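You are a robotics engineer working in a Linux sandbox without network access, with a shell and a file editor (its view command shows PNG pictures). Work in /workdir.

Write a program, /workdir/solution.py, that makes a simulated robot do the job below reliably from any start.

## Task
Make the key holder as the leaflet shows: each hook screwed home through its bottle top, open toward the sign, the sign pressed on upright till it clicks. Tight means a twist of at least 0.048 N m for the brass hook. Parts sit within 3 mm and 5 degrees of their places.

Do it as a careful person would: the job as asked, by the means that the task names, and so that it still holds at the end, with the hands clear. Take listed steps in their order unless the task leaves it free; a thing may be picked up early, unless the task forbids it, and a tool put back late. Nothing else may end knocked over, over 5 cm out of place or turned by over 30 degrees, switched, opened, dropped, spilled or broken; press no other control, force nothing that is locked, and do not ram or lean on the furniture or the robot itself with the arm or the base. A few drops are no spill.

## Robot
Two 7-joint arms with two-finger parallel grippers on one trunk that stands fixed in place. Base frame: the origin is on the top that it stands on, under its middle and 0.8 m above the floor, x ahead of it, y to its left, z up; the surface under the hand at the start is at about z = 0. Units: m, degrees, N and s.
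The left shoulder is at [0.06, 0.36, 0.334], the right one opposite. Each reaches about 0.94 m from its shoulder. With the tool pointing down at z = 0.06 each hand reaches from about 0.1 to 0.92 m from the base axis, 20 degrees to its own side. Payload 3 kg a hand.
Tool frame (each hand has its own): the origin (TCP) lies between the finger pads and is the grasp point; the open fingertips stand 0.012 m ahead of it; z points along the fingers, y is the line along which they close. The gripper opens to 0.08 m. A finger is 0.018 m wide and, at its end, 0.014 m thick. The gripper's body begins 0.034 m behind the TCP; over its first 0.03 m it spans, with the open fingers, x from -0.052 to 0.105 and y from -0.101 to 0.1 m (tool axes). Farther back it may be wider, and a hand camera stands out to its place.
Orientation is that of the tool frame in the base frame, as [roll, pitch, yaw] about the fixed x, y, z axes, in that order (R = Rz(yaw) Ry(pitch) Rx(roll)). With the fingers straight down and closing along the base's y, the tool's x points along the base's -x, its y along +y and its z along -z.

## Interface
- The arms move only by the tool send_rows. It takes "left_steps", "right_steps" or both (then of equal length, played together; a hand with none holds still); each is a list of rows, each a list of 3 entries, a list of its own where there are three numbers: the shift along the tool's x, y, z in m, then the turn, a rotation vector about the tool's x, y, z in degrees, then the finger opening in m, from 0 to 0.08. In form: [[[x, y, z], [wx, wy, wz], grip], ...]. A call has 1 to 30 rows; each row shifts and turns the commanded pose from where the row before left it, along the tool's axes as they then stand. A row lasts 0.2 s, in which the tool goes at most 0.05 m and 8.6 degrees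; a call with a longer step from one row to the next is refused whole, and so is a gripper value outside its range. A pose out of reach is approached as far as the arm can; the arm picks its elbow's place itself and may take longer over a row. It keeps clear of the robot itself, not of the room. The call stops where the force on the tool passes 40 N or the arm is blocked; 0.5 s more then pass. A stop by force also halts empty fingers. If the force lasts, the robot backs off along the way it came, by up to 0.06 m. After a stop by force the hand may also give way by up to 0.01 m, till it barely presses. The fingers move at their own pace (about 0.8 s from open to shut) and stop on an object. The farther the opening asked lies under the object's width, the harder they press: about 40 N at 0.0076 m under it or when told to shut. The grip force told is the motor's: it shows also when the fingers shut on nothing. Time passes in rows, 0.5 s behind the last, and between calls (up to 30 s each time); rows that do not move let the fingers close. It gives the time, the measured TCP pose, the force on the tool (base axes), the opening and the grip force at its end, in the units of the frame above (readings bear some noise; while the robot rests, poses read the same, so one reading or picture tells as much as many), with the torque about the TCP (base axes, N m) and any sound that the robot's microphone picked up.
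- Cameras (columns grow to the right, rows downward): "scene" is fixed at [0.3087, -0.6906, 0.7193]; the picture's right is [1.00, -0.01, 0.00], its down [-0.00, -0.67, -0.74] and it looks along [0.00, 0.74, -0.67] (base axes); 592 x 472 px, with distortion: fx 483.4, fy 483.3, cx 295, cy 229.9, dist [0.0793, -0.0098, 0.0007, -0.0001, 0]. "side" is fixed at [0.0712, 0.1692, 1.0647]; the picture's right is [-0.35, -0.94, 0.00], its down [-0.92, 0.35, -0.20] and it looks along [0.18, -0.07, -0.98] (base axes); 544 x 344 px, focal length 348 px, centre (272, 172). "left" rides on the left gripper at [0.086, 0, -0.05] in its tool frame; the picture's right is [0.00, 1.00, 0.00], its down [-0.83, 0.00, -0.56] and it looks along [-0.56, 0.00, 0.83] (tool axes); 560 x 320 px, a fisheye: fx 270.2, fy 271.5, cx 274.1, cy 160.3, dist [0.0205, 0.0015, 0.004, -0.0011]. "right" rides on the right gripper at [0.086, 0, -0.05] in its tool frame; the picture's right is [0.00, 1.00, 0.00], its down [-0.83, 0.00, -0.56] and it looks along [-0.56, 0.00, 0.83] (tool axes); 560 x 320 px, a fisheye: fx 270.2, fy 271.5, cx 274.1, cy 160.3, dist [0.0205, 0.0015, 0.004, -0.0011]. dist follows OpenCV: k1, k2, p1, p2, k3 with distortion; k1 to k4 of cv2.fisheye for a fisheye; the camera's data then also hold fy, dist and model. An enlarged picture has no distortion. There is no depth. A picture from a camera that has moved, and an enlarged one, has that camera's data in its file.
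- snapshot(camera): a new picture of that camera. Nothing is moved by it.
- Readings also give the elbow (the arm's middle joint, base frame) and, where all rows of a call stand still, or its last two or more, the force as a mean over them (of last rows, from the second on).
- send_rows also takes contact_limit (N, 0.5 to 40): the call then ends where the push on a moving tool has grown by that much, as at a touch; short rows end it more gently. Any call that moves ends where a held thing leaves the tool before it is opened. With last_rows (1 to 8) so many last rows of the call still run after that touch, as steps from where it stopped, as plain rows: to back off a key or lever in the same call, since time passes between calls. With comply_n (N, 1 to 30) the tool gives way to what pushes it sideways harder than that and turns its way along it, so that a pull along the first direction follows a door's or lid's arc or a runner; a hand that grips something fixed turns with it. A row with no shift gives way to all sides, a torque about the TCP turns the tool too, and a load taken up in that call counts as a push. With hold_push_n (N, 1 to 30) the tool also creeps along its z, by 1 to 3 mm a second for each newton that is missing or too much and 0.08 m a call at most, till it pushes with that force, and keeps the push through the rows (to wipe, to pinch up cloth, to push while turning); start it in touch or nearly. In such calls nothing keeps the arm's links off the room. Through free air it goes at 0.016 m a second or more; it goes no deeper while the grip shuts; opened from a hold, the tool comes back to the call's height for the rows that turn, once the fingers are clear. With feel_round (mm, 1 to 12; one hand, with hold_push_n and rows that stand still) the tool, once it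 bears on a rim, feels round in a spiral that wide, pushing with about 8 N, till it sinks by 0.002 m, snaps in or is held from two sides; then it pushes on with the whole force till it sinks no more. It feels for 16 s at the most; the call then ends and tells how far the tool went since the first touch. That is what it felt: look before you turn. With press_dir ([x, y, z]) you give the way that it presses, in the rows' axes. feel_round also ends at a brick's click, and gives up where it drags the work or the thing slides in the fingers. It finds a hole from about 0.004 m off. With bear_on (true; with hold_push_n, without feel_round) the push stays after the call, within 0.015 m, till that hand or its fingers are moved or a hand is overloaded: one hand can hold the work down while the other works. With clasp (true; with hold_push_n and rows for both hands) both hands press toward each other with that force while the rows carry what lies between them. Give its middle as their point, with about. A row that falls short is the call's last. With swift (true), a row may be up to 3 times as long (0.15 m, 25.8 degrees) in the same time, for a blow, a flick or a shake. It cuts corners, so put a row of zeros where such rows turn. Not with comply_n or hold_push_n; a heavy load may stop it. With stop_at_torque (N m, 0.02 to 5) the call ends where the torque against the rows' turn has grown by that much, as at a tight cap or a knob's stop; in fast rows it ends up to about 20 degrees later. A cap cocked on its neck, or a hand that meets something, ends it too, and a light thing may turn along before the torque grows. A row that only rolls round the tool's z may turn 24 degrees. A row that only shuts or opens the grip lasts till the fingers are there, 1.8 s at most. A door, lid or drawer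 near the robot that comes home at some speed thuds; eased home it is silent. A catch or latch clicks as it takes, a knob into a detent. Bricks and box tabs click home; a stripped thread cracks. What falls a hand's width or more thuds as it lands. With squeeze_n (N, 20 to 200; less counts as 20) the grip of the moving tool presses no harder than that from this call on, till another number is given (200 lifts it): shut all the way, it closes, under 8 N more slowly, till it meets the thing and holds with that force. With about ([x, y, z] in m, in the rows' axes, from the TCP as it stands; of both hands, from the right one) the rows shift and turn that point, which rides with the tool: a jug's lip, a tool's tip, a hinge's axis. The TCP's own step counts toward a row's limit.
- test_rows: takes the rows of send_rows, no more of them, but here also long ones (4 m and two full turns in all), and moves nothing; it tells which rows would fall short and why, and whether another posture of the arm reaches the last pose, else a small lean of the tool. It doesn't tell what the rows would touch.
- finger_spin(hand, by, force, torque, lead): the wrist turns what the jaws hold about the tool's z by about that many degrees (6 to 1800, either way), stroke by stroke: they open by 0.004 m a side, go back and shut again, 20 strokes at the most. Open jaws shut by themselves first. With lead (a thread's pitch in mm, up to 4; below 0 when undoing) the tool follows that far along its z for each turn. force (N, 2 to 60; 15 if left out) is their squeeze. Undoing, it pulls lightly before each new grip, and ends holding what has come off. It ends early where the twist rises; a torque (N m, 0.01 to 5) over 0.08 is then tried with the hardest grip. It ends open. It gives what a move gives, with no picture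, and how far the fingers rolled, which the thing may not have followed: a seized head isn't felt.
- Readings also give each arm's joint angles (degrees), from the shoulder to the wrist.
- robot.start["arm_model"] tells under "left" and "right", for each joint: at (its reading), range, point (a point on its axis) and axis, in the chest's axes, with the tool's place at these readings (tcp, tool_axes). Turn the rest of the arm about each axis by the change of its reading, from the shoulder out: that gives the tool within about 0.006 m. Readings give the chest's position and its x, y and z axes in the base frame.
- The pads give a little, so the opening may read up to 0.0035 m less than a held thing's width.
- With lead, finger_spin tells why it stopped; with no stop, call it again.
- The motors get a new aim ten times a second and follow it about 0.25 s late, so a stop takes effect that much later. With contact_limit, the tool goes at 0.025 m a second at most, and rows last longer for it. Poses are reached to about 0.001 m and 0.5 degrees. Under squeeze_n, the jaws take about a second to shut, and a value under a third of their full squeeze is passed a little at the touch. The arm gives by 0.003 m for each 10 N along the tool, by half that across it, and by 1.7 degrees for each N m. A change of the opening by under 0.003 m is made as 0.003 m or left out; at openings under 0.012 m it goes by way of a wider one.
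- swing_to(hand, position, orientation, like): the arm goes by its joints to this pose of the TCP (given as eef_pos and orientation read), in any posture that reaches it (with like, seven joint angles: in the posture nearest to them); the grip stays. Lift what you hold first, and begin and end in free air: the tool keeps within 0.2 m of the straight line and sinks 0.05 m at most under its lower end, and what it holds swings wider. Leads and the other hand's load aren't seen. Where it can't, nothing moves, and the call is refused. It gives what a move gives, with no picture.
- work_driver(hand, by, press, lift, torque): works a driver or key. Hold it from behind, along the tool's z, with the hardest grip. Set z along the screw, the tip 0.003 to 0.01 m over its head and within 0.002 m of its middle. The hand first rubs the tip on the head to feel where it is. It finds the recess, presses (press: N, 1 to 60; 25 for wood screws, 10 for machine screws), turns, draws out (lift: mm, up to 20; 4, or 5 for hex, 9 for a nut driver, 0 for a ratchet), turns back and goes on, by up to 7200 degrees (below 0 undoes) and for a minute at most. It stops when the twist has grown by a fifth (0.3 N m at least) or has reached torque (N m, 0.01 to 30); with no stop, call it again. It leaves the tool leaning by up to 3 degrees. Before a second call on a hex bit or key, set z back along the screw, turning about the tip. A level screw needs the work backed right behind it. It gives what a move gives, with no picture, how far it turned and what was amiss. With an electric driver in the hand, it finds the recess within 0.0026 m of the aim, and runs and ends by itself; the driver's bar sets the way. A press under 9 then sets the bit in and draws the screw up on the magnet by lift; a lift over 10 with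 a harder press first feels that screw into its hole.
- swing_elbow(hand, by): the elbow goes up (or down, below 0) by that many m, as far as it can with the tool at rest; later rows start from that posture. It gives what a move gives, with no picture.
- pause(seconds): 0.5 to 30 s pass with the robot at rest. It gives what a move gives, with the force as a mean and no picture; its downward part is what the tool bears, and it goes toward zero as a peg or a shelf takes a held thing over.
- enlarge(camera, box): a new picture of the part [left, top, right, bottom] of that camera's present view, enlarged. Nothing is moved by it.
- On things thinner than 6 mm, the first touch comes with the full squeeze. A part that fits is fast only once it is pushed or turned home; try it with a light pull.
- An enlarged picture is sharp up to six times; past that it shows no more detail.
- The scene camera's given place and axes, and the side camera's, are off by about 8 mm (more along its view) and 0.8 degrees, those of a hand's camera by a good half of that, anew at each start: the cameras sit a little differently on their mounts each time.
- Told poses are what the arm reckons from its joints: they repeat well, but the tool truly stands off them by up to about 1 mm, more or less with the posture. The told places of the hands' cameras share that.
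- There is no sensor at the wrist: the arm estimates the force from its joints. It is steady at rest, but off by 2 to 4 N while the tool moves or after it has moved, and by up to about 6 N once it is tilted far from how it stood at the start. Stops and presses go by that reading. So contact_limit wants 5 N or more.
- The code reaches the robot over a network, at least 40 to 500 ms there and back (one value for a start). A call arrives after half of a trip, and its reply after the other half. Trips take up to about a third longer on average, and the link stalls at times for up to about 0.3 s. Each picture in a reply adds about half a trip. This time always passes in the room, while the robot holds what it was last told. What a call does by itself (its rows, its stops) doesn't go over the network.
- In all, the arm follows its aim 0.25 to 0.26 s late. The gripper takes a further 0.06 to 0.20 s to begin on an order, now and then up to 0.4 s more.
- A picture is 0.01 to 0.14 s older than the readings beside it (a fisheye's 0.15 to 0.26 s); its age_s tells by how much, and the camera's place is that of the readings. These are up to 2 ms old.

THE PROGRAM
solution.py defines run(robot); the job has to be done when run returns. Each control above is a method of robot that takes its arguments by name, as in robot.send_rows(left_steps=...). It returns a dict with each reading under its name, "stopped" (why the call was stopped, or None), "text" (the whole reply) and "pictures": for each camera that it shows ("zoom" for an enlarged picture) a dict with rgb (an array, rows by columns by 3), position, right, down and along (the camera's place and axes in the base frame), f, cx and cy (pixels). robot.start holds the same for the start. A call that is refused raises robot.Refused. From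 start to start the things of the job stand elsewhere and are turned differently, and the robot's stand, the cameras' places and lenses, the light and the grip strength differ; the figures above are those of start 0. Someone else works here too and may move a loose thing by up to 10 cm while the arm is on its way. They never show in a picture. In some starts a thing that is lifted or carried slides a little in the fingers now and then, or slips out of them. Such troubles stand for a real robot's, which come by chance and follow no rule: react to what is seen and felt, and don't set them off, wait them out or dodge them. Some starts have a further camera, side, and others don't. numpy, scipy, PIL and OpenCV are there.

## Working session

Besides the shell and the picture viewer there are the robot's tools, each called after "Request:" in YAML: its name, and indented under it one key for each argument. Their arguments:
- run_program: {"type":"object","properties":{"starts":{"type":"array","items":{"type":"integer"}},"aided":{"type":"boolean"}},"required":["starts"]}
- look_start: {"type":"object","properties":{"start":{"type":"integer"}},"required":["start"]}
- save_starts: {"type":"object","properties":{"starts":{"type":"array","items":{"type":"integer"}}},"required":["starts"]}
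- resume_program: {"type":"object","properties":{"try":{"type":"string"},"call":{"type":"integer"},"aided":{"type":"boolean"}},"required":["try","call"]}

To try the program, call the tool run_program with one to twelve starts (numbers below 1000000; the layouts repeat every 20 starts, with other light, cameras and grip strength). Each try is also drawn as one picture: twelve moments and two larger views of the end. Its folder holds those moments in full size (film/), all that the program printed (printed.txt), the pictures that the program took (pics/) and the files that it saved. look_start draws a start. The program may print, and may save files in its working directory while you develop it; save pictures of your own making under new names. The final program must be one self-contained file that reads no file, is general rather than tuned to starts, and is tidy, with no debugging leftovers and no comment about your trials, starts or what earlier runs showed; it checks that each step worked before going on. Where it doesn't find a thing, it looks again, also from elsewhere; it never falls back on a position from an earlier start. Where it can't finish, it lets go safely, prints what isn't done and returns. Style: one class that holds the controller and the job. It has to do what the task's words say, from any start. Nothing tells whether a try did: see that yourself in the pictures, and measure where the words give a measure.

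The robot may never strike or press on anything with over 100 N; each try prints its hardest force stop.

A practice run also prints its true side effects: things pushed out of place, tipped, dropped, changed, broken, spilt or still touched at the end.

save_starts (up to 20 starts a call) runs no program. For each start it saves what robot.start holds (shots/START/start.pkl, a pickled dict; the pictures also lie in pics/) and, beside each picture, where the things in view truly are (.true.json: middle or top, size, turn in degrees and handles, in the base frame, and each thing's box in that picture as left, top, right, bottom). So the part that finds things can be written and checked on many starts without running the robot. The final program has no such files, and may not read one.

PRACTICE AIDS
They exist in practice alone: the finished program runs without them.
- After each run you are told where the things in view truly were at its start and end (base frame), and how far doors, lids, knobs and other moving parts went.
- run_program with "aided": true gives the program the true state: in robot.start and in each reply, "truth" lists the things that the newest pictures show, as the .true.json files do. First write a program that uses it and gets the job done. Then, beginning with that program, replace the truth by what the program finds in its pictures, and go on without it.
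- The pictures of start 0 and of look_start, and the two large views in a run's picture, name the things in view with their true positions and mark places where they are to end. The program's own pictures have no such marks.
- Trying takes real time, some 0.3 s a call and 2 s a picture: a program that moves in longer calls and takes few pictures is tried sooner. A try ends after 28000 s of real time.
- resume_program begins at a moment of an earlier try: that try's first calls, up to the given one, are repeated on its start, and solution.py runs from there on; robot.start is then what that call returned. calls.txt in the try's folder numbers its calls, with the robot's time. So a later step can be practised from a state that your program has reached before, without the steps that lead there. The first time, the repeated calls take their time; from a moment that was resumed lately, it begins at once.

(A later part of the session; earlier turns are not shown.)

```bash
cd /workdir && wc -l src/*.py && cat src/a_head.py src/b_control.py
```

```text
    90 src/a_head.py
   356 src/b_control.py
   391 src/c_camera.py
   194 src/d_find.py
   356 src/e_job.py
   335 src/f_hook.py
    96 src/g_run.py
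  1818 total
"""Makes the key holder: tops into their seats, the sign onto its pegs, the hooks screwed home.

Poses are 4 x 4 matrices, lengths are metres and angles degrees. The plaque's frame lies on the
table under its middle, with x toward the hook rack and y toward the red seat.
"""
import re

import cv2
import numpy as np
from scipy.optimize import least_squares
from scipy.spatial.transform import Rotation

MM = 0.001
UP = np.array([0.0, 0.0, 1.0])

# The arms: side of the trunk, and the turn that the last joint allows, counted from straight out.
SIDE, OTHER = {'left': 1, 'right': -1}, {'left': 'right', 'right': 'left'}
WRIST_RANGE = {'left': (-29, 299), 'right': (61, 389)}
WRIST_BACK, WRIST_ASIDE = 0.207, 0.088
ARM_SPAN = (0.2, 0.705)
UPRIGHT_RADIUS = 0.091
PARK_OUT, PARK_ASIDE, PARK_HEIGHT = 0.37, 0.24, 0.38
PARK_JOINTS = [-33, -20, 0, 133, 0, 67, -33]
FINGERTIP = 0.012
GAP = 0.038
GOES, IN_A_ROW = 12, 4
LEANS = (0, 15, -15, 30, -30, 40, 50)
FINE_LEANS = LEANS + (-37, -22, -7, 7, 22, 35, 43, 46, 48, 52, 54, 57)

# Solids as (x from, x to, y from, y to, z from, z to): the hand in the tool's frame, ...
HAND = [(-0.022, 0.022, -0.102, 0.102, -0.11, -0.034), (-0.032, 0.032, -0.06, 0.06, -0.11, -0.06),
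        (-0.052, -0.026, -0.016, 0.016, -0.081, -0.046), (0.068, 0.095, -0.022, 0.022, -0.085, -0.049),
        (0.032, 0.106, -0.022, 0.022, -0.095, -0.06)]
FOREARM = (-0.06, 0.06, -0.06, 0.06, -0.30, -0.12)
# ... in the plaque's frame the board with what is fixed on it ...
BOARD = (-0.11, 0.18, -0.35, 0.35, 0.0, 0.009)
PLAQUE = (-0.055, 0.055, -0.19, 0.19, 0.009, 0.027)
RACK = (0.115, 0.145, -0.19, 0.19, 0.009, 0.032)
FITTINGS = [(-0.069, 0.069, -0.115, 0.115, 0.009, 0.018), (-0.034, 0.034, -0.205, 0.205, 0.009, 0.018),
            (0.154, 0.175, -0.3, 0.3, 0.009, 0.033), (0.028, 0.036, 0.036, 0.044, 0.027, 0.035),
            (0.028, 0.036, -0.044, -0.036, 0.027, 0.035), RACK]
# ... and the room left to the things on either side of the board, and to the leaflet that leans behind it.
KEEP_OUT = [(0.09, 0.7, -1.0, -0.455, 0.0, 0.23), (-0.11, 0.09, -1.0, -0.48, 0.0, 0.035),
            (-0.085, 0.025, -0.48, -0.417, 0.0, 0.022), (-0.095, 0.7, 0.433, 1.0, 0.0, 0.032)]
LEAFLET, LEAFLET_X, LEAFLET_LEAN = (0.0, 0.3, -0.25, 0.5, -0.1, 0.315), 0.215, 28
# The part of the table in which loose parts are looked for: its middle's x and its size.
WATCHED_X, WATCHED = 0.025, np.array([0.48, 0.94])

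# The leaflet's order of the tops, with each one's hue, the leeway of that hue and its least saturation.
TOPS = {'red': (0, 11, 0.25), 'orange': (22, 7, 0.4), 'yellow': (56, 15, 0.2),
        'green': (126, 19, 0.18), 'blue': (224, 20, 0.15)}
TEAL, BRASS, WOOD = (178, 16, 0.25), (46, 12, 0.5), (30, 14, 0.2)
SEAT_X, SEAT_PITCH, SEAT_FLOOR, SEAT_RADIUS, PILOT_RADIUS = -0.022, 0.075, 0.023, 0.016, 0.0019
TOP_RADIUS, TOP_HEIGHT, TOP_HOLE, TOP_GRIP = 0.015, 0.012, 0.0025, 0.0173
TOP_PROFILE = [(0.0149, 0.0), (0.0147, 0.011), (0.01455, 0.0116), (0.0137, 0.012)]

SIGN = (-0.06, 0.06, -0.015, 0.015, 0.0, 0.014)
SIGN_X, SIGN_GRIP = 0.032, 0.016
# How it can lie, flat or over an edge of the board: its height, and its tilts about its length and its width.
SIGN_LIES = [(0.009, 0, 0), (0.0, 0, 0), (0.006, 22, 0), (0.006, -22, 0), (0.009, 0, 9), (0.009, 0, -9)]
PEG_Y = 0.04
PEG_PROFILE = [(0.004, 0.0), (0.004, 0.006), (0.00275, 0.008)]
LETTERS = [np.array(outline) * MM for outline in (
    [(-20.5, 10.3), (-20.5, -10.2), (-16.4, -10.2), (-16.4, -0.6), (-14.3, -10.2), (-10.2, -10.2), (-12.8, 0.9),
     (-10.5, 10.3), (-14.6, 10.3), (-16.4, 2.4), (-16.4, 10.3)],
    [(-9.3, 10.3), (-9.3, -10.2), (-0.9, -10.2), (-0.9, -6.2), (-5.2, -6.2), (-5.2, -1.5), (-1.3, -1.5), (-1.3, 2.4),
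     (-5.2, 2.4), (-5.2, 6.3), (-1.1, 6.3), (-1.1, 10.3)],
    [(-0.2, 10.3), (2.9, -3.3), (2.9, -10.2), (6.7, -10.2), (6.7, -3.3), (9.9, 10.3), (5.9, 10.3), (4.8, 3.6),
     (3.7, 10.3)],
    [(15.4, 10.5), (12.8, 10.0), (11.4, 8.8), (10.6, 6.8), (10.7, 4.0), (11.7, 1.6), (15.9, -2.8), (16.5, -4.3),
     (16.4, -6.2), (15.5, -6.9), (14.5, -6.1), (14.5, -2.6), (10.6, -2.6), (10.7, -6.0), (11.3, -8.3), (13.0, -9.9),
     (15.7, -10.5), (18.3, -9.9), (19.7, -8.5), (20.5, -5.9), (20.5, -2.8), (19.4, -0.2), (15.2, 4.1), (14.4, 5.9),
     (15.3, 7.0), (16.3, 6.3), (16.4, 4.4), (20.4, 4.4), (20.2, 6.9), (19.4, 8.8), (17.8, 10.1)])]

# A hook, from the top of its loop down, with x the way that it is open.
RACK_X, HOOK_RACKED, HOOK_SET, HOOK_HOME = 0.13, 0.108, 0.113, 0.11
HOOK_LOOP = (-0.025, 0.025, -0.005, 0.005, -0.046, 0.002)
HOOK_SHANK = (-0.005, 0.005, -0.005, 0.005, -0.096, -0.046)
WIRE_RADIUS, HOOK_TIP = 0.00165, np.array([0.0, 0.0, -0.0968])
WIRE = np.array([(x, 0, z) for x, z in (
    (21.5, -31), (22.6, -20.5), (20.1, -12.5), (14.5, -5), (5.3, -1), (-4.2, -0.5), (-13.2, -4.2), (-19.7, -11),
    (-22.7, -20), (-22.5, -29), (-18.2, -37.7), (-3.5, -49.7), (0, -55.7), (0, -73))]) * MM
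COLLAR_PROFILE = [(0.00165, -0.073), (0.0048, -0.0752), (0.0048, -0.076)]
THREAD_PROFILE = [(0.00175, -0.085), (0.00175, -0.0928), (0.0001, -0.0968)]
NUDGES = np.array([(x, y, 0) for x, y in (
    (0, 0), (0, 0), (1.5, 0), (-1.5, 0), (0, 1.5), (0, -1.5), (3, 0), (-3, 0))]) * MM
DIPS = np.array([(x, y, 0) for x, y in ((0, 0), (-1.3, 0), (1.3, 0), (0, -1.3), (0, 1.3))]) * MM
HALF_TURNS, PAST_HOME, CLEAR_OF_LOOP, HOOK_GAP = 12, 8, 0.06, 0.02
HANDING_OVER = (0.38, 0.0, 0.26)


class KeyHolder:
    """The controller of the two arms and their cameras, and the job that is done with them."""

    def __init__(self, robot):
        self.robot = robot
        self.reading = dict(robot.start)
        chest = np.array(robot.start['chest position'])
        self.shoulder = {hand: chest + robot.start['arm_model'][hand]['point'][0] for hand in SIDE}
        self.uprights = np.array([chest[:2] - (0.03, 0)] + [shoulder[:2] for shoulder in self.shoulder.values()])
        self.bulk = np.vstack([self.filled(solid, 0.04) for solid in HAND + [FOREARM]])
        self.aim = {hand: self.measured(hand) for hand in SIDE}
        self.opening = dict.fromkeys(SIDE, 0.08)
        self.lens = {hand: robot.start['pictures'][hand] for hand in SIDE}
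        self.mount = {hand: self.between(self.aim[hand], self.told_camera(self.lens[hand])) for hand in SIDE}
        self.mount_error = {hand: np.eye(4) for hand in SIDE}
        self.hand = None
        self.held, self.held_aside = None, None
        self.plaque = None
        self.parts = {}
        self.done = set()
        self.vain_views, self.refusals, self.blocked_grasps = [], [], []
        self.clicked = self.cramped = False

    # ---- Geometry ----

    @staticmethod
    def pose(shift=(0, 0, 0), turn=(0, 0, 0)):
        pose = np.eye(4)
        pose[:3, :3] = Rotation.from_rotvec(np.array(turn, float), degrees=True).as_matrix()
        pose[:3, 3] = shift
        return pose

    @staticmethod
    def turn_of(pose):
        return Rotation.from_matrix(pose[:3, :3]).as_rotvec(degrees=True)

    @staticmethod
    def between(start, end):
        return np.linalg.inv(start) @ end

    @staticmethod
    def carry(pose, points):
        return np.asarray(points, float) @ pose[:3, :3].T + pose[:3, 3]

    @staticmethod
    def tilt_of(pose):
        return np.degrees(np.arccos(min(1.0, abs(pose[2, 2]))))

    @staticmethod
    def heading_of(pose):
        return np.degrees(np.arctan2(pose[1, 0], pose[0, 0]))

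    @staticmethod
    def wrapped(angle, middle=0.0):
        return (angle - middle + 180) % 360 - 180 + middle

    @staticmethod
    def ring(radius, height=0.0, count=48):
        angles = np.arange(count) * 2 * np.pi / count
        return np.c_[radius * np.cos(angles), radius * np.sin(angles), np.full(count, height)]

    @staticmethod
    def filled(solid, spacing):
        spans = [np.linspace(low, high, int(np.ceil((high - low) / spacing)) + 1)
                 for low, high in np.reshape(solid, (3, 2))]
        return np.stack(np.meshgrid(*spans), -1).reshape(-1, 3)

    @staticmethod
    def combinations(*choices):
        return np.stack(np.meshgrid(*choices), -1).reshape(-1, len(choices)).astype(float)

    def close(self, pose, other, distance, angle):
        step = self.between(pose, other)
        return np.linalg.norm(step[:3, 3]) < distance and np.linalg.norm(self.turn_of(step)) < angle

    def raised(self, pose, height):
        return self.pose(height * UP) @ pose

    def backed(self, tool, distance):
        return tool @ self.pose((0, 0, -distance))

    def downward(self, point, heading, lean=0.0):
        """The tool pointing down at a point, its camera toward a heading, leant about its closing line."""
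        return self.pose(point, heading * UP) @ self.pose(turn=(180, 0, 0)) @ self.pose(turn=(0, lean, 0))

    @staticmethod
    def swing(axis, onto=UP):
        """The shortest turn that takes the direction onto to the direction axis."""
        hinge = np.cross(onto, axis)
        sine = np.linalg.norm(hinge)
        return hinge / max(sine, 1e-9) * np.degrees(np.arctan2(sine, onto @ axis))

    # ---- Reach and room ----

    def wrist(self, hand, tool):
        """How far the wrist is from the shoulder, and the last joint's turn, for a pose of the tool."""
        along = tool[:3, 2]
        flange = tool[:3, 3] - WRIST_BACK * along - self.shoulder[hand]
        outward = flange - (flange @ along) * along
        outward /= np.linalg.norm(outward)
        turn = np.degrees(np.arctan2(-tool[:3, 0] @ np.cross(along, outward), tool[:3, 0] @ outward))
        return np.linalg.norm(flange - WRIST_ASIDE * outward), self.wrapped(turn, np.mean(WRIST_RANGE[hand]))

    def elbow_room(self, hand, tool):
        """How freely the hand moves near the robot itself: zero where it can go no nearer, one where it is free."""
        aside = np.linalg.norm(self.carry(tool, self.bulk)[:, None, :2] - self.uprights, axis=2).min()
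        return min((aside - UPRIGHT_RADIUS) / 0.02, (self.wrist(hand, tool)[0] - ARM_SPAN[0]) / 0.07)

    def strain(self, hand, tool):
        """Zero for a pose in easy reach, one at the edge of the arm's range, infinite beyond it."""
        span, turn = self.wrist(hand, tool)
        low, high = WRIST_RANGE[hand]
        spare = min(self.elbow_room(hand, tool), (ARM_SPAN[1] - span) / 0.035, (min(turn - low, high - turn) - 5) / 35)
        return max(0.0, 1 - spare) if spare >= 0 else np.inf

    def obstacles(self, but=None):
        """All that stands in the way, as frame, solid and the rounding of its upright edges."""
        found = [(np.eye(4), (-1, 2, -2, 2, -1, 0.28 if self.plaque is None else 0.0), 0.0)]
        if self.plaque is not None:
            found += [(self.plaque, solid, 0.0) for solid in [BOARD, PLAQUE] + FITTINGS + KEEP_OUT]
            found.append((self.plaque @ self.pose((LEAFLET_X, 0, 0), (0, LEAFLET_LEAN, 0)), LEAFLET, 0.0))
        if self.held_aside:
            found += [(self.aim[OTHER[self.hand]], solid, 0.0) for solid in HAND + [FOREARM]]
        for name, pose in self.parts.items():
            if name != but and not (self.held and self.held[0] == name):
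                found += [(pose, solid, rounding) for solid, rounding in self.shape(name)]
        frames = np.linalg.inv(np.array([frame for frame, _, _ in found]))
        solids = np.array([solid for _, solid, _ in found]).reshape(-1, 3, 2)
        frames[:, :3, 3] -= solids.mean(2)
        return frames, np.diff(solids)[..., 0] / 2, np.array([rounding for _, _, rounding in found])

    @staticmethod
    def shape(name):
        if name in TOPS:
            return [((-TOP_RADIUS, TOP_RADIUS, -TOP_RADIUS, TOP_RADIUS, 0.0, TOP_HEIGHT), TOP_RADIUS)]
        return [(SIGN, 0.0)] if name == 'sign' else [(HOOK_LOOP, 0.0), (HOOK_SHANK, 0.0)]

    def body(self, opening, load=None):
        """Points that fill the hand, and the part that it holds, in the tool's frame."""
        half = opening / 2
        finger = np.vstack([self.filled((-0.009, 0.009, half, half + 0.0145, -0.004, FINGERTIP), 0.006),
                            self.filled((-0.01, 0.01, half + 0.006, half + 0.027, -0.034, -0.014), 0.011)])
        points = [finger, finger * (1, -1, 1), self.filled(FOREARM, 0.04)]
        points += [self.filled(solid, 0.015) for solid in HAND]
        if load:
            points += [self.carry(load[1], self.filled(solid, 0.012)) for solid, _ in self.shape(load[0])]
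        return np.vstack(points)

    @staticmethod
    def room(pose, points, obstacles):
        """The least distance from points, given in a pose's frame, to the obstacles."""
        frames, halves, roundings = obstacles
        placed = frames @ pose
        beyond = np.abs(points @ placed[:, :3, :3].transpose(0, 2, 1) + placed[:, None, :3, 3]) - halves[:, None]
        flat = np.maximum(beyond[..., :2] + roundings[:, None, None], 0)
        aside = np.maximum(np.hypot(flat[..., 0], flat[..., 1]) - roundings[:, None], 0)
        return np.hypot(aside, np.maximum(beyond[..., 2], 0)).min()

    # ---- Motion ----

    def measured(self, hand):
        pose = self.pose(self.reading[hand + '_eef_pos'])
        pose[:3, :3] = Rotation.from_euler('xyz', self.reading[hand + '_orientation'], degrees=True).as_matrix()
        return pose

    def width(self):
        return self.reading[self.hand + '_width']

    def rows(self, poses):
        steps = [self.between(start, end) for start, end in zip([self.aim[self.hand]] + poses, poses)]
        return [[step[:3, 3].tolist(), self.turn_of(step).tolist(), self.opening[self.hand]] for step in steps]

    def send(self, rows, **options):
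        """Plays rows on the working hand. Tells whether a stop that the options ask for ended them."""
        hand = self.hand
        reply = self.robot.send_rows(**{hand + '_steps': rows}, **options)
        self.reading.update(reply)
        self.clicked |= any(sound in str(reply.get('heard')) for sound in ('snap', 'click'))
        for shift, turn, _ in rows:
            self.aim[hand] = self.aim[hand] @ self.pose(shift, turn)
        short = 'out of reach' in reply['text'] and not self.close(self.aim[hand], self.measured(hand), 0.004, 3)
        self.cramped = short or 'blocked' in str(reply['stopped'])
        if self.cramped:
            self.refusals += [(hand, self.aim[hand])] * 3
        if reply['stopped'] or short:
            self.aim[hand] = self.measured(hand)
        if self.held and self.width() < self.held[2] / 2:
            name, self.held = self.held[0], None
            if name in self.loose():
                del self.parts[name]
            raise RuntimeError(f'the {self.title(name)} left the fingers')
        if short or (reply['stopped'] and not {'contact_limit', 'stop_at_torque'} & set(options)):
            raise RuntimeError(reply['stopped'] or 'a pose was out of reach')
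        return bool(reply['stopped'])

    def follow(self, poses, **options):
        rows = self.rows(poses)
        return any(self.send(rows[first:first + 30], **options) for first in range(0, len(rows), 30))

    def line(self, start, end, pace=0.04):
        shift, turn = end[:3, 3] - start[:3, 3], self.turn_of(self.between(start, end))
        count = max(1, int(np.ceil(max(np.linalg.norm(shift) / pace, np.linalg.norm(turn) / 8.4))))
        return [self.pose(shift * share) @ start @ self.pose(turn=turn * share)
                for share in np.arange(1, count + 1) / count]

    def move(self, goal, pace=0.04, rest=0, **options):
        return self.follow(self.line(self.aim[self.hand], goal, pace) + [goal] * rest, **options)

    def settle_at(self, goal):
        """Goes to a near pose and takes out what the arm is left off it by."""
        self.move(goal, 0.02, rest=2)
        self.aim[self.hand] = self.measured(self.hand)
        if np.linalg.norm((self.aim[self.hand] - goal)[:3, 3]) > 0.3 * MM:
            self.move(goal, rest=1)

    def feel_to(self, goal, pace, enough=0.0):
        """Moves toward a goal till the tool meets something, or is near enough. Returns how far short it is left.

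        The force that the arm reckons can mimic a touch, so a touch counts only if a second go gets no farther.
        """
        short = np.inf
        while self.move(goal, pace, contact_limit=8):
            before, short = short, np.linalg.norm((self.aim[self.hand] - goal)[:3, 3])
            if short <= enough or before - short < 0.8 * MM:
                return short
        return 0.0

    def set_opening(self, opening, **options):
        self.opening[self.hand] = opening
        self.send([[[0, 0, 0], [0, 0, 0], opening]], **options)

    def sweep(self, start, goal):
        """Poses from start to goal that turn the wrist the way that it can go."""
        ends = []
        for tool in (start, goal):
            lean = self.swing(-tool[:3, 2])
            out = tool[:3, 3] - WRIST_BACK * tool[:3, 2] - self.shoulder[self.hand]
            heading = self.wrapped(self.heading_of(self.pose(turn=-lean) @ tool),
                                   np.degrees(np.arctan2(out[1], out[0])) + self.wrist(self.hand, tool)[1])
            ends.append(np.r_[tool[:3, 3], lean, heading])
        change = ends[1] - ends[0]
        count = max(1, int(np.ceil(max(np.linalg.norm(change[:3]) / 0.038, np.linalg.norm(change[3:]) / 8))))
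        return [self.pose(state[:3], state[3:6]) @ self.downward((0, 0, 0), state[6])
                for state in np.linspace(ends[0], ends[1], count + 1)]

    def arched(self, poses, direction, free):
        """The poses, each shifted in a direction till it is free, and then as far as makes them one arch."""
        needs = [next((shift for shift in np.arange(0, 0.4, 0.01) if free(self.pose(shift * direction) @ pose)), 0.0)
                 for pose in poses]
        arch = np.array(needs)
        for first in range(len(needs)):
            for last in range(first + 2, len(needs)):
                chord = np.linspace(needs[first], needs[last], last - first + 1)
                arch[first:last + 1] = np.maximum(arch[first:last + 1], chord)
        return [self.pose(shift * direction) @ pose for pose, shift in zip(poses, arch)]

    def route(self, goal):
        """Poses to the goal that bow out from the robot and arch over all obstacles."""
        hand, start = self.hand, self.aim[self.hand]
        points, obstacles = self.body(max(self.width(), self.opening[hand]), self.held), self.obstacles()
        poses = self.sweep(start, goal)
        if len(poses) > 2:
            bowed = self.arched(poses, np.array([1.0, 0, 0]), lambda pose: self.elbow_room(hand, pose) > 0.6)
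            poses = [start] + bowed[1:-1] + [goal]
        poses = self.arched(poses, UP, lambda pose: self.room(pose, points, obstacles) > 0.016)
        rise, fall = poses[0][2, 3] > start[2, 3] + MM, poses[-1][2, 3] > goal[2, 3] + MM
        poses = [start] + poses[:1] * 2 * int(rise) + poses[1:] + [poses[-1], goal] * int(fall)
        return [pose for before, after in zip(poses, poses[1:]) for pose in self.line(before, after, 0.048)]

    def reaches(self, poses, leeway=3):
        """Asks the robot whether the working hand can follow these poses; a few of the first may fall short."""
        poses = poses[::-1][::len(poses) // 28 + 1][::-1]
        text = self.robot.test_rows(**{self.hand + '_steps': self.rows(poses)})['text']
        short = re.search(r'fall short: row (?:\d+, )*(\d+)', text)
        return short is None or int(short[1]) <= min(leeway, len(poses) - 4)

    def ease_out(self):
        """Frees a hand that has come to the edge of the arm's range, by a short move up and away from that edge."""
        hand, start, self.cramped = self.hand, self.aim[self.hand], False
        points, obstacles, ways = self.body(self.width(), self.held), self.obstacles(), []
        for shift in (-0.06 * start[:3, 2], *self.ring(0.02, 0.055, 8), *self.ring(0.05, 0.035, 8)):
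            poses = self.line(start, self.pose(shift) @ start, 0.01)
            room = min(self.room(pose, points, obstacles) for pose in poses)
            ways.append((min(self.strain(hand, poses[-1]), 2) + 3 * max(0.0, 1 - room / 0.003), poses))
        for _, poses in sorted(ways, key=lambda way: way[0]):
            if self.reaches(poses, leeway=0):
                self.follow(poses, contact_limit=10)
                break

    def travel(self, goal, opening=None):
        if opening is not None:
            self.opening[self.hand] = opening
        self.follow(self.route(goal) + [goal] * 2)
        self.aim[self.hand] = self.measured(self.hand)

    def upper_arm_roll(self):
        return abs(self.reading[self.hand + '_joint angles'][2])

    def straighten(self):
        """Brings the elbow of the parked arm up again: swung aside, it stays so and gets in the other arm's way."""
        hand = self.hand
        self.reading.update(self.robot.swing_to(hand=hand, position=self.reading[hand + '_eef_pos'],
                                                orientation=self.reading[hand + '_orientation'], like=PARK_JOINTS))
        self.aim[hand] = self.measured(hand)

    def park(self):
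        if self.hand:
            place = self.shoulder[self.hand] + (PARK_OUT, PARK_ASIDE * SIDE[self.hand], 0)
            self.travel(self.downward((*place[:2], PARK_HEIGHT), 180))
            if self.upper_arm_roll() > 10:
                self.tried(self.straighten)
            self.hand = None
        return True

    def use(self, hand):
        """Makes this the working hand; the other one waits out of its way."""
        if self.hand != hand:
            self.park()
            self.hand = hand

    def switch_to(self, hand):
        """Makes this the working hand while the other one stays where it is, with what it holds."""
        self.hand, self.held, self.held_aside = hand, self.held_aside, self.held

    def setbacks(self, place):
        """For each hand, what counts against it for having been refused, or having fallen short, at a place."""
        there = [hand for hand, end in self.refusals if np.linalg.norm((end - place)[:2, 3]) < 0.05]
        return {hand: min(0.2 * there.count(hand), 2.0) for hand in SIDE}

    def first_in_reach(self, options):
        """Of (cost, hand, poses to pass, ...) the cheapest that the robot says it can follow.

        A refusal counts against that hand's options at that place, and most against those that end in a like pose.
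        """
        costs, hands = np.array([option[0] for option in options], float), np.array([option[1] for option in options])
        ends = np.reshape([option[2][-1] for option in options], (-1, 4, 4))

        def doubt(hand, refused):
            there = (hands == hand) & (np.linalg.norm((ends - refused)[:, :3, 3], axis=1) < 0.13)
            return there * (0.1 + np.maximum(0, 0.4 - np.linalg.norm(ends - refused, axis=(1, 2))))

        costs += sum(doubt(*refusal) for refusal in self.refusals)
        for _ in range(70):
            if not np.isfinite(costs).any():
                break
            best = np.argmin(costs + 0.4 * (hands != self.hand))
            _, hand, poses = options[best][:3]
            self.use(hand)
            if self.reaches(self.route(poses[0]) + list(poses[1:])):
                return options[best]
            self.refusals.append((hand, poses[-1]))
            costs += doubt(hand, poses[-1])
            costs[best] = np.inf
        return None
```

```bash
cd /workdir && cat src/c_camera.py
```

```text
    # ---- Cameras ----

    @staticmethod
    def told_camera(picture):
        pose = np.eye(4)
        pose[:3, :3] = Rotation.from_matrix(np.c_[picture['right'], picture['down'], picture['along']]).as_matrix()
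        pose[:3, 3] = picture['position']
        return pose

    def project(self, picture, points):
        x, y, z = np.moveaxis(self.carry(np.linalg.inv(picture['eye']), points), -1, 0)
        if picture.get('model') == 'fisheye':
            aside = np.maximum(np.hypot(x, y), 1e-9)
            angle = np.arctan2(aside, z)
            scale = angle * (1 + sum(k * angle ** (2 * n + 2) for n, k in enumerate(picture['dist']))) / aside
        else:
            scale = 1 / np.maximum(z, 1e-3)
        return np.stack([picture['cx'] + picture['f'] * scale * x,
                         picture['cy'] + picture.get('fy', picture['f']) * scale * y], -1)

    @staticmethod
    def sight(picture, pixel):
        """The direction in which a pixel of an enlarged picture looks."""
        ray = picture['eye'][:3, :3] @ (pixel[0] - picture['cx'], pixel[1] - picture['cy'], picture['f'])
        return ray / np.linalg.norm(ray)

    def at_height(self, picture, pixel, height):
        eye, ray = picture['eye'][:3, 3], self.sight(picture, pixel)
        return eye + ray * (height - eye[2]) / ray[2]

    @staticmethod
    def pixels_per_metre(picture, point):
        return picture['f'] / np.linalg.norm(point - picture['eye'][:3, 3])

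    @staticmethod
    def sample(image, pixels):
        pixels = np.asarray(pixels, np.float32)
        return cv2.remap(image, pixels[..., 0], pixels[..., 1], cv2.INTER_LINEAR)

    def photo(self, points=None):
        """A picture of the working hand's camera: all its view, or the part round some points, enlarged."""
        hand = self.hand
        if points is None:
            reply = self.robot.snapshot(camera=hand)
            picture = reply['pictures'][hand]
        else:
            eye = self.measured(hand) @ self.mount[hand] @ self.mount_error[hand]
            pixels = self.project({**self.lens[hand], 'eye': eye}, points)
            limit = np.array(self.lens[hand]['rgb'].shape[1::-1]) - 1
            side = np.clip(np.ptp(pixels, axis=0).max(), 70, limit.min())
            corner = np.clip((pixels.min(0) + pixels.max(0) - side) / 2, 0, limit - side)
            reply = self.robot.enlarge(camera=hand, box=[int(edge) for edge in (*corner, *(corner + side))])
            picture = reply['pictures']['zoom']
        self.reading.update(reply)
        return {**picture, 'eye': self.told_camera(picture) @ self.mount_error[hand], 'tool': self.measured(hand)}

    def viewpoint(self, hand, target, distance, heading, lean):
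        """The pose of the tool from which its camera looks straight at a target."""
        tool = self.downward((0, 0, 0), heading, lean)
        tool[:3, 3] = target - self.carry(tool @ self.mount[hand], (0, 0, distance))
        return tool

    def plan_view(self, picture, frame, size, step):
        """What a picture shows of a frame's xy plane, true to scale, and the place of each of its cells."""
        xs, ys = (np.arange(-round(side / 2 / step), round(side / 2 / step) + 1) * step for side in size)
        places = self.carry(frame, np.stack([*np.meshgrid(xs, ys), np.zeros((len(ys), len(xs)))], -1))
        shrink = self.pixels_per_metre(picture, frame[:3, 3]) * step
        image = cv2.GaussianBlur(picture['rgb'], (0, 0), shrink / 2) if shrink > 1.5 else picture['rgb']
        return self.sample(image, self.project(picture, places)), places

    def likeness(self, rgb, tint, leniency=0.0):
        """From 0 to 1, how well each pixel has a colour."""
        hue, leeway, least = tint
        hsv = cv2.cvtColor(rgb.astype(np.float32) / 255, cv2.COLOR_RGB2HSV)
        leeway = leeway * (1 + leniency) * (0.6 + 0.8 * hsv[..., 1])
        return (np.clip(1.5 - np.abs(self.wrapped(hsv[..., 0] - hue)) / leeway, 0, 1)
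                * np.clip((hsv[..., 1] - least * (1 - leniency / 2)) / 0.15 + 0.5, 0, 1)
                * np.clip(hsv[..., 2] / 0.05 - 1, 0, 1)).astype(np.float32)

    @staticmethod
    def contrast(picture):
        """The picture in colours in which shading counts less than a change of hue."""
        lab = cv2.cvtColor(picture['rgb'].astype(np.float32) / 255, cv2.COLOR_RGB2Lab)
        return lab * np.float32((0.6, 1, 1))

    def find_hole(self, picture, point, radius, leeway, tint):
        """The pixel of a hole with the tint all round it, within leeway of where a point shows. Else None."""
        scale = self.pixels_per_metre(picture, point)
        zoom = 4 / (radius * scale)
        half = int(leeway * scale * zoom) + 10
        steps = np.arange(-half, half + 1) / zoom
        pixels = self.project(picture, point) + np.stack(np.meshgrid(steps, steps), -1)
        image = cv2.GaussianBlur(picture['rgb'], (0, 0), 0.5 / zoom) if zoom < 0.7 else picture['rgb']
        patch = self.sample(image, pixels).astype(np.float32)
        smooth = cv2.GaussianBlur(patch, (0, 0), 1.5)
        around = np.array([np.roll(smooth, np.round(shift[1::-1]).astype(int), (0, 1))
                           for shift in self.ring(8.5, count=12)])
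        brighter = np.maximum(np.linalg.norm(around, axis=3), np.linalg.norm(smooth, axis=2))
        score = np.min(np.linalg.norm(around - smooth, axis=3) / (brighter + 1), 0)
        score *= np.mean([self.likeness(shifted, tint, 1.0) for shifted in around], 0)
        row, column = np.add(np.unravel_index(score[9:-9, 9:-9].argmax(), score[9:-9, 9:-9].shape), 9)
        if score[row, column] < 0.15:
            return None
        near, rim = np.s_[row - 7:row + 8, column - 7:column + 8], np.median(around[:, row, column], 0)
        inward = smooth[row, column] - rim
        weights = np.clip(2 * (patch[near] - rim) @ inward / (inward @ inward + 1e-6) - 0.4, 1e-6, 1)[..., None]
        return (pixels[near] * weights).sum((0, 1)) / weights.sum()

    # ---- Fitting outlines to pictures ----

    @staticmethod
    def closed(corners):
        return np.stack([corners, np.roll(corners, -1, 0)], 1)

    @staticmethod
    def dotted(pieces):
        """Points along the straight pieces of an outline, with its direction at each."""
        lengths = np.linalg.norm(pieces[:, 1] - pieces[:, 0], axis=1)
        counts = np.ceil(lengths / (2 * MM)).astype(int)
        shares = np.concatenate([(np.arange(count) + 0.5) / count for count in counts])[:, None]
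        first, last = np.repeat(pieces, counts, 0).transpose(1, 0, 2)
        return first + (last - first) * shares, (last - first) / np.repeat(lengths, counts)[:, None]

    def silhouette(self, picture, pose, profile, count=48):
        """The outline, in its own frame, of a turned part with a profile of (radius, height)."""
        points = np.vstack([self.ring(radius, height, count) for radius, height in profile])
        pixels = self.project(picture, self.carry(pose, points)).astype(np.float32)
        return self.closed(points[cv2.convexHull(pixels, returnPoints=False)[:, 0]])

    def in_view(self, picture, points):
        """Which points lie inside the picture and clear of the fingers in it."""
        pixels = self.project(picture, points)
        size = picture['rgb'].shape[1::-1]
        covered = np.zeros(size[::-1], np.uint8)
        half = self.width() / 2 - MM
        for side in (1, -1):
            for solid in ((-0.0095, 0.0095, half, half + 0.017, -0.008, FINGERTIP + MM),
                          (-0.011, 0.011, half + 0.002, half + 0.028, -0.034, -0.006)):
                corners = self.project(picture, self.carry(picture['tool'], self.filled(solid, 1) * (1, side, 1)))
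                cv2.fillConvexPoly(covered, cv2.convexHull(corners.astype(np.int32)), 1)
        inside = np.clip(pixels, 3, np.subtract(size, 4))
        return np.all(inside == pixels, -1) & (covered[inside[..., 1].astype(int), inside[..., 0].astype(int)] == 0)

    def edges(self, picture, image, points, tangents, reach):
        """Across the outline at each point, the strongest edge within reach: its pixel, normal and strength."""
        pixels = self.project(picture, points)
        along = self.project(picture, points + 0.1 * MM * tangents) - pixels
        along /= np.linalg.norm(along, axis=1, keepdims=True) + 1e-9
        normals = along[:, ::-1] * (1, -1)
        offsets = np.arange(-np.ceil(2 * reach) - 2, np.ceil(2 * reach) + 3) / 2
        across = pixels[:, None] + offsets[:, None] * normals[:, None]
        profiles = np.mean([self.sample(image, across + slide * along[:, None]) for slide in (-1.5, 0, 1.5)], 0)
        slopes = np.linalg.norm(profiles[:, 2:] - profiles[:, :-2], axis=2)
        best = (slopes * (1 - 0.4 * (offsets[1:-1] / offsets[-1]) ** 2))[:, 1:-1].argmax(1) + 1
        before, peak, after = (slopes[np.arange(len(best)), best + shift] for shift in (-1, 0, 1))
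        between = np.clip((after - before) / (2 * np.maximum(2 * peak - before - after, 1e-6)), -1, 1)
        return pixels + (offsets[best + 1] + between / 2)[:, None] * normals, normals, peak

    def fit(self, picture, guess, outline, slack, reaches, start=None):
        """The pose at which a part's outline lies on the picture's edges, and the share of it that does.

        Slack tells how far the pose may be off the guess: in mm along its axes and in degrees about them.
        """
        image = cv2.GaussianBlur(self.contrast(picture), (0, 0), 0.8)
        step = self.between(guess, guess if start is None else start)
        change, slack = np.r_[step[:3, 3] / MM, self.turn_of(step)], np.array(slack, float)
        scale = self.pixels_per_metre(picture, guess[:3, 3]) * MM
        noise = max(0.12 * scale, 0.35)

        def placed(change):
            return guess @ self.pose(change[:3] * MM, change[3:])

        for reach in reaches:
            points, tangents = self.dotted(outline(placed(change)))
            seen = self.in_view(picture, self.carry(placed(change), points))
            if seen.sum() < 0.3 * len(seen):
                return guess, 0.0
            points, tangents = points[seen], tangents[seen] @ placed(change)[:3, :3].T
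            found, normals, strength = self.edges(picture, image, self.carry(placed(change), points), tangents,
                                                  reach * scale)
            trust = np.clip(strength / np.median(strength), 0, 1) * 20 / len(points)

            def misses(change):
                return np.sum((self.project(picture, self.carry(placed(change), points)) - found) * normals, 1) / noise

            for _ in range(3):
                miss = misses(change)
                slopes = np.array([(misses(change + nudge) - miss) / 0.01 for nudge in 0.01 * np.eye(6)])
                weighted = slopes * trust / (1 + (miss / max(1.5, reach * scale / noise / 3)) ** 2)
                change = change - np.linalg.solve(weighted @ slopes.T + np.diag(slack ** -2),
                                                  weighted @ miss + change / slack ** 2)
        return placed(change), np.mean((np.abs(misses(change)) < 2) & (strength > 0.7))

    def best_of(self, picture, poses, points, tangents, walls):
        """Of many poses, the one that puts most of an outline on edges; a point counts where its wall shows."""
        scale = self.pixels_per_metre(picture, poses[0, :3, 3]) * MM
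        image = cv2.GaussianBlur(self.contrast(picture), (0, 0), 0.45 * scale)
        axes = poses[:, :3, :3].transpose(0, 2, 1)
        places = points @ axes + poses[:, None, :3, 3]
        pixels = self.project(picture, places)
        along = self.project(picture, places + MM * tangents @ axes) - pixels
        along /= np.linalg.norm(along, axis=2, keepdims=True) + 1e-9
        down, right = (self.sample(slope, pixels) * scale for slope in np.gradient(image, axis=(0, 1)))
        strength = np.linalg.norm(right * along[..., 1:] - down * along[..., :1], axis=2)
        shown = np.sum((walls @ axes) * (picture['eye'][:3, 3] - places), 2) > 0
        return poses[np.argmax(np.sum(shown * strength / (strength + 6), 1) / (shown.sum(1) + 4))]

    def top_outline(self, picture, pose, sunk):
        """The outline of a top and its hole; of one that may be sunk in a seat, without its foot."""
        outer = self.silhouette(picture, pose, TOP_PROFILE)
        if sunk:
            outer = outer[outer[..., 2].min(1) > TOP_HEIGHT / 2]
        return np.vstack([outer, self.closed(self.ring(TOP_HOLE, TOP_HEIGHT, 16))])

    def fit_top(self, picture, colour, guess, leeway, tilts, slack, sunk=False):
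        """The pose of a top in an enlarged picture: first by its hole, then by its outline. None if it isn't there."""
        face = self.carry(guess, (0, 0, TOP_HEIGHT))
        hole = self.find_hole(picture, face, TOP_HOLE, leeway, TOPS[colour])
        if hole is None:
            return None
        eye, ray = picture['eye'][:3, 3], self.sight(picture, hole)
        faces = eye + np.outer(np.linalg.norm(face - eye) + np.linspace(-leeway, leeway, 9), ray)
        turns = self.filled((-tilts, tilts, -tilts, tilts, 0, 0), 6)
        turns = np.array([guess @ self.pose(turn=turn) for turn in turns if np.linalg.norm(turn) <= tilts + 4])
        poses = np.repeat(turns, len(faces), 0)
        poses[:, :3, 3] = np.tile(faces, (len(turns), 1)) - TOP_HEIGHT * poses[:, :3, 2]
        circle = self.ring(1.0, count=32)
        rims = np.vstack([self.ring(*TOP_PROFILE[2], 32), self.ring(*TOP_PROFILE[0], 32)])
        start = self.best_of(picture, poses, rims, np.tile(np.cross(UP, circle), (2, 1)),
                             np.vstack([np.tile(UP, (32, 1)), circle * (not sunk)]))
        pose, share = self.fit(picture, guess, lambda pose: self.top_outline(picture, pose, sunk), slack,
                               (1.3, 0.9, 0.6, 0.45), start)
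        return pose if share > 0.6 else None

    def fit_seat(self, picture, colour):
        """The frame of a seat's floor from an enlarged picture, or None if it doesn't show."""
        guess = self.seat(colour)
        hole = self.find_hole(picture, guess[:3, 3], PILOT_RADIUS, 0.005, TEAL)
        if hole is None:
            return None
        guess[:3, 3] = self.at_height(picture, hole, guess[2, 3])
        outline = np.vstack([self.closed(self.ring(PILOT_RADIUS, 0.0, 24)),
                             self.closed(self.ring(SEAT_RADIUS, PLAQUE[5] - SEAT_FLOOR))])
        return self.fit(picture, guess, lambda pose: outline, (1, 1, 0.5, 0.05, 0.05, 0.01), (0.5, 0.35, 0.3))[0]

    def fit_pegs(self, picture):
        """The frame in which the sign lies on the plaque, from the two pegs in a picture. None if one doesn't show."""
        guess, places = self.sign_place(), []
        for side in (1, -1):
            foot = guess @ self.pose((side * PEG_Y, 0, 0))
            view, cells = self.plan_view(picture, self.raised(foot, 0.004), (0.026, 0.026), 0.25 * MM)
            lab = self.contrast({'rgb': view})
            brown = cv2.filter2D(lab[..., 1] - np.median(lab[..., 1]), -1, self.disc(17))[26:-26, 26:-26]
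            if brown.max() < 8:
                return None
            start = foot.copy()
            start[:2, 3] = cells[26:-26, 26:-26].reshape(-1, 3)[brown.argmax(), :2]
            pose, share = self.fit(picture, start, lambda pose: self.silhouette(picture, pose, PEG_PROFILE),
                                   (2, 2, 0.05, 0.05, 0.05, 0.01), (1.2, 0.8, 0.5))
            if share < 0.5:
                return None
            places.append(pose[:3, 3])
        eye, along = picture['eye'][:3, 3], places[0] - places[1]
        stretch = 2 * PEG_Y / np.linalg.norm(along)
        if abs(stretch - 1) > 0.03:
            return None
        return self.pose(eye + (np.mean(places, 0) - eye) * stretch, np.degrees(np.arctan2(along[1], along[0])) * UP)

    @staticmethod
    def disc(radius):
        rows, columns = np.ogrid[-radius:radius + 1, -radius:radius + 1]
        inside = (np.hypot(rows, columns) <= radius).astype(np.float32)
        return inside / inside.sum()

    def drawing(self, outlines, heading, half, step):
        """Filled outlines, turned by a heading, on a square of cells about their origin."""
        canvas = np.zeros((8 * half + 4,) * 2, np.uint8)
        turned = self.pose(turn=heading * UP)[:2, :2]
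        for outline in outlines:
            cv2.fillPoly(canvas, [np.round(outline @ turned.T * 4 / step + 4 * half + 1.5).astype(np.int32)], 255)
        return cv2.resize(canvas, (2 * half + 1,) * 2, interpolation=cv2.INTER_AREA).astype(np.float32) / 255

    def sign_outline(self):
        face = self.filled(SIGN[:4] + (SIGN[5],) * 2, 1)[[0, 1, 3, 2]]
        return np.vstack([self.closed(face)] + [self.closed(np.c_[letter, np.full(len(letter), SIGN[5])])
                                                for letter in LETTERS])

    def find_word(self, picture, guess):
        """The pose, in the plane of a guess and near it, at which the sign's word shows. None if it doesn't."""
        step, best, pose = 0.5 * MM, 0.55, None
        view, cells = self.plan_view(picture, guess @ self.pose((0, 0, SIGN[5])), (0.08, 0.08), step)
        for heading in np.add.outer((0, 180), np.arange(-12, 13, 4)).ravel():
            word = self.drawing(LETTERS, heading, 50, step)[22:-22]
            match = cv2.matchTemplate(-view[..., 1].astype(np.float32), word, cv2.TM_CCOEFF_NORMED)
            row, column = np.unravel_index(match.argmax(), match.shape)
            if match.max() > best:
                best, pose = match.max(), guess @ self.pose(turn=heading * UP)
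                pose[:3, 3] = cells[row + 28, column + 50] - SIGN[5] * guess[:3, 2]
        return pose

    def fit_sign(self, picture, guesses, slack):
        """The pose of the sign: first by its word, near one of the guesses, then by all its edges. Else None."""
        outline, best, pose = self.sign_outline(), 0.6, None
        for guess in guesses:
            start = self.find_word(picture, guess) if best < 0.88 else None
            if start is not None:
                fitted, share = self.fit(picture, start, lambda pose: outline, slack, (1.5, 1.2, 1.0, 0.8, 0.6))
                if share > best:
                    best, pose = share + 0.03, fitted
        return pose

    def hook_outline(self, picture, pose):
        """The edges of a hook, in its own frame, that the wire itself doesn't hide from the camera."""
        eye = self.carry(np.linalg.inv(pose), picture['eye'][:3, 3])
        wire = np.vstack([np.linspace(first, last, int(np.linalg.norm(last - first) / (2 * MM)) + 1, endpoint=False)
                          for first, last in zip(WIRE, WIRE[1:])] + [WIRE[-1:]])
        pieces = self.closed(wire)[:-1]
        aside = np.cross(pieces[:, 1] - pieces[:, 0], pieces[:, 0] - eye)[:, None]
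        aside *= WIRE_RADIUS / (np.linalg.norm(aside, axis=2, keepdims=True) + 1e-12)
        thread = self.silhouette(picture, pose, THREAD_PROFILE, 8)
        pieces = np.vstack([pieces + aside, pieces - aside, self.silhouette(picture, pose, COLLAR_PROFILE, 24),
                            thread[thread[..., 2].min(1) < THREAD_PROFILE[0][1]]])
        rays = pieces.mean(1) - eye
        lengths = np.linalg.norm(rays, axis=1, keepdims=True)
        along = rays / lengths @ (wire - eye).T
        hidden = (along < lengths - 3 * MM) & (np.sum((wire - eye) ** 2, 1) - along ** 2 < (0.8 * WIRE_RADIUS) ** 2)
        return pieces[~hidden.any(1)]

    def fit_hook(self, picture, guess, moves, slack, sunk=False):
        """The pose of a hook: first the likeliest moves from the guess, then each by all its edges. Else None."""
        def outline(pose):
            pieces = self.hook_outline(picture, pose)
            return pieces[pieces[..., 2].min(1) > THREAD_PROFILE[0][1] + MM] if sunk else pieces

        points, tangents = self.dotted(outline(guess))
        toward = self.carry(np.linalg.inv(guess), picture['eye'][:3, 3]) - points
        poses = np.array([guess @ self.pose(move[:3] * MM, move[3:]) for move in moves])
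        starts = [self.best_of(picture, batch, points, tangents, toward) for batch in np.array_split(poses, 15)]
        pose, share = max((self.fit(picture, guess, outline, slack, (1.0, 0.8, 0.6, 0.45), start) for start in starts),
                          key=lambda fitted: fitted[1])
        return pose if share > 0.45 else None

    def brass_lines(self, name, picture, point):
        """From 0 to 1, how much each pixel round a point looks like brass wire that is no other hook's."""
        scale = self.pixels_per_metre(picture, point) * MM
        behind = cv2.medianBlur(picture['rgb'], 2 * int(6 * scale) + 1)
        thin = self.contrast(picture) - self.contrast({'rgb': behind})
        tinted = np.linalg.norm(thin, axis=2) * self.likeness(picture['rgb'], BRASS)
        lines = np.tanh(np.maximum(thin[..., 2] - 2, tinted) / 12)
        for other, pose in self.parts.items():
            if other.endswith('hook') and other != name:
                wire = self.project(picture, self.carry(pose, WIRE)).astype(np.int32)
                cv2.polylines(lines, [wire], False, 0.0, int(7 * scale))
        return lines, scale

    def trace_hook(self, name, pictures, poses, spread):
        """Breeds poses of a hook toward the one whose wire lies on brass in all pictures. Returns it and its score.

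        Spread tells how far the poses may be off, in mm.
        """
        wire = self.dotted(self.closed(np.vstack([WIRE, HOOK_TIP]))[:-1])[0][::2]
        middle, chance = wire.mean(0), np.random.default_rng(0)
        views = [(picture, *self.brass_lines(name, picture, poses[:, :3, 3].mean(0))) for picture in pictures]
        for stride in np.geomspace(spread, 0.25, 22):
            points = wire @ poses[:, :3, :3].transpose(0, 2, 1) + poses[:, None, :3, 3]
            found = [self.sample(cv2.GaussianBlur(lines, (0, 0), (0.9 + 0.35 * stride) * scale),
                                 self.project(picture, points)) for picture, lines, scale in views]
            facing = np.max([np.abs(poses[:, :3, 1] @ picture['eye'][:3, 2]) for picture in pictures], 0)
            scores = np.mean(np.sqrt(np.maximum(found, 0)), (0, 2)) * facing ** (0.03 + 0.05 * stride)
            best = poses[np.argsort(-scores)[:int(12 + 25 * stride)]]
            moves = np.tile(np.eye(4), (3000, 1, 1))
            sizes = stride * chance.uniform(0.2, 1, (3000, 1))
            moves[:, :3, :3] = Rotation.from_rotvec(3 * sizes * chance.normal(size=(3000, 3)), degrees=True).as_matrix()
            moves[:, :3, 3] = middle - moves[:, :3, :3] @ middle + sizes * MM * chance.normal(size=(3000, 3))
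            poses = np.vstack([best, best[chance.integers(len(best), size=3000)] @ moves])
        return poses[0], scores.max()

    def lying_hooks(self, name, picture):
        """Poses of a flat hook, turned every way, for each place round the board at which a picture shows brass."""
        frame = self.plaque @ self.pose((0, 0, 0.025))
        lines, scale = self.brass_lines(name, picture, frame[:3, 3])
        lines = cv2.GaussianBlur(lines, (0, 0), 1.5 * scale)
        view, cells = self.plan_view({**picture, 'rgb': lines}, frame, (0.42, 0.8), 2 * MM)
        view[~self.in_view(picture, cells) | (view < cv2.dilate(view, np.ones((3, 3))))] = 0
        places = cells.reshape(-1, 3)[np.argsort(-view.ravel())[:400]]
        turns = np.array([self.pose(turn=heading * UP) @ self.pose(turn=(side, 0, 0))
                          for heading in range(0, 360, 10) for side in (90, -90)])
        poses = np.tile(turns, (len(places), 1, 1))
        poses[:, :3, 3] = np.repeat(places, len(turns), 0) - poses[:, :3, :3] @ WIRE[-4]
        return poses
```

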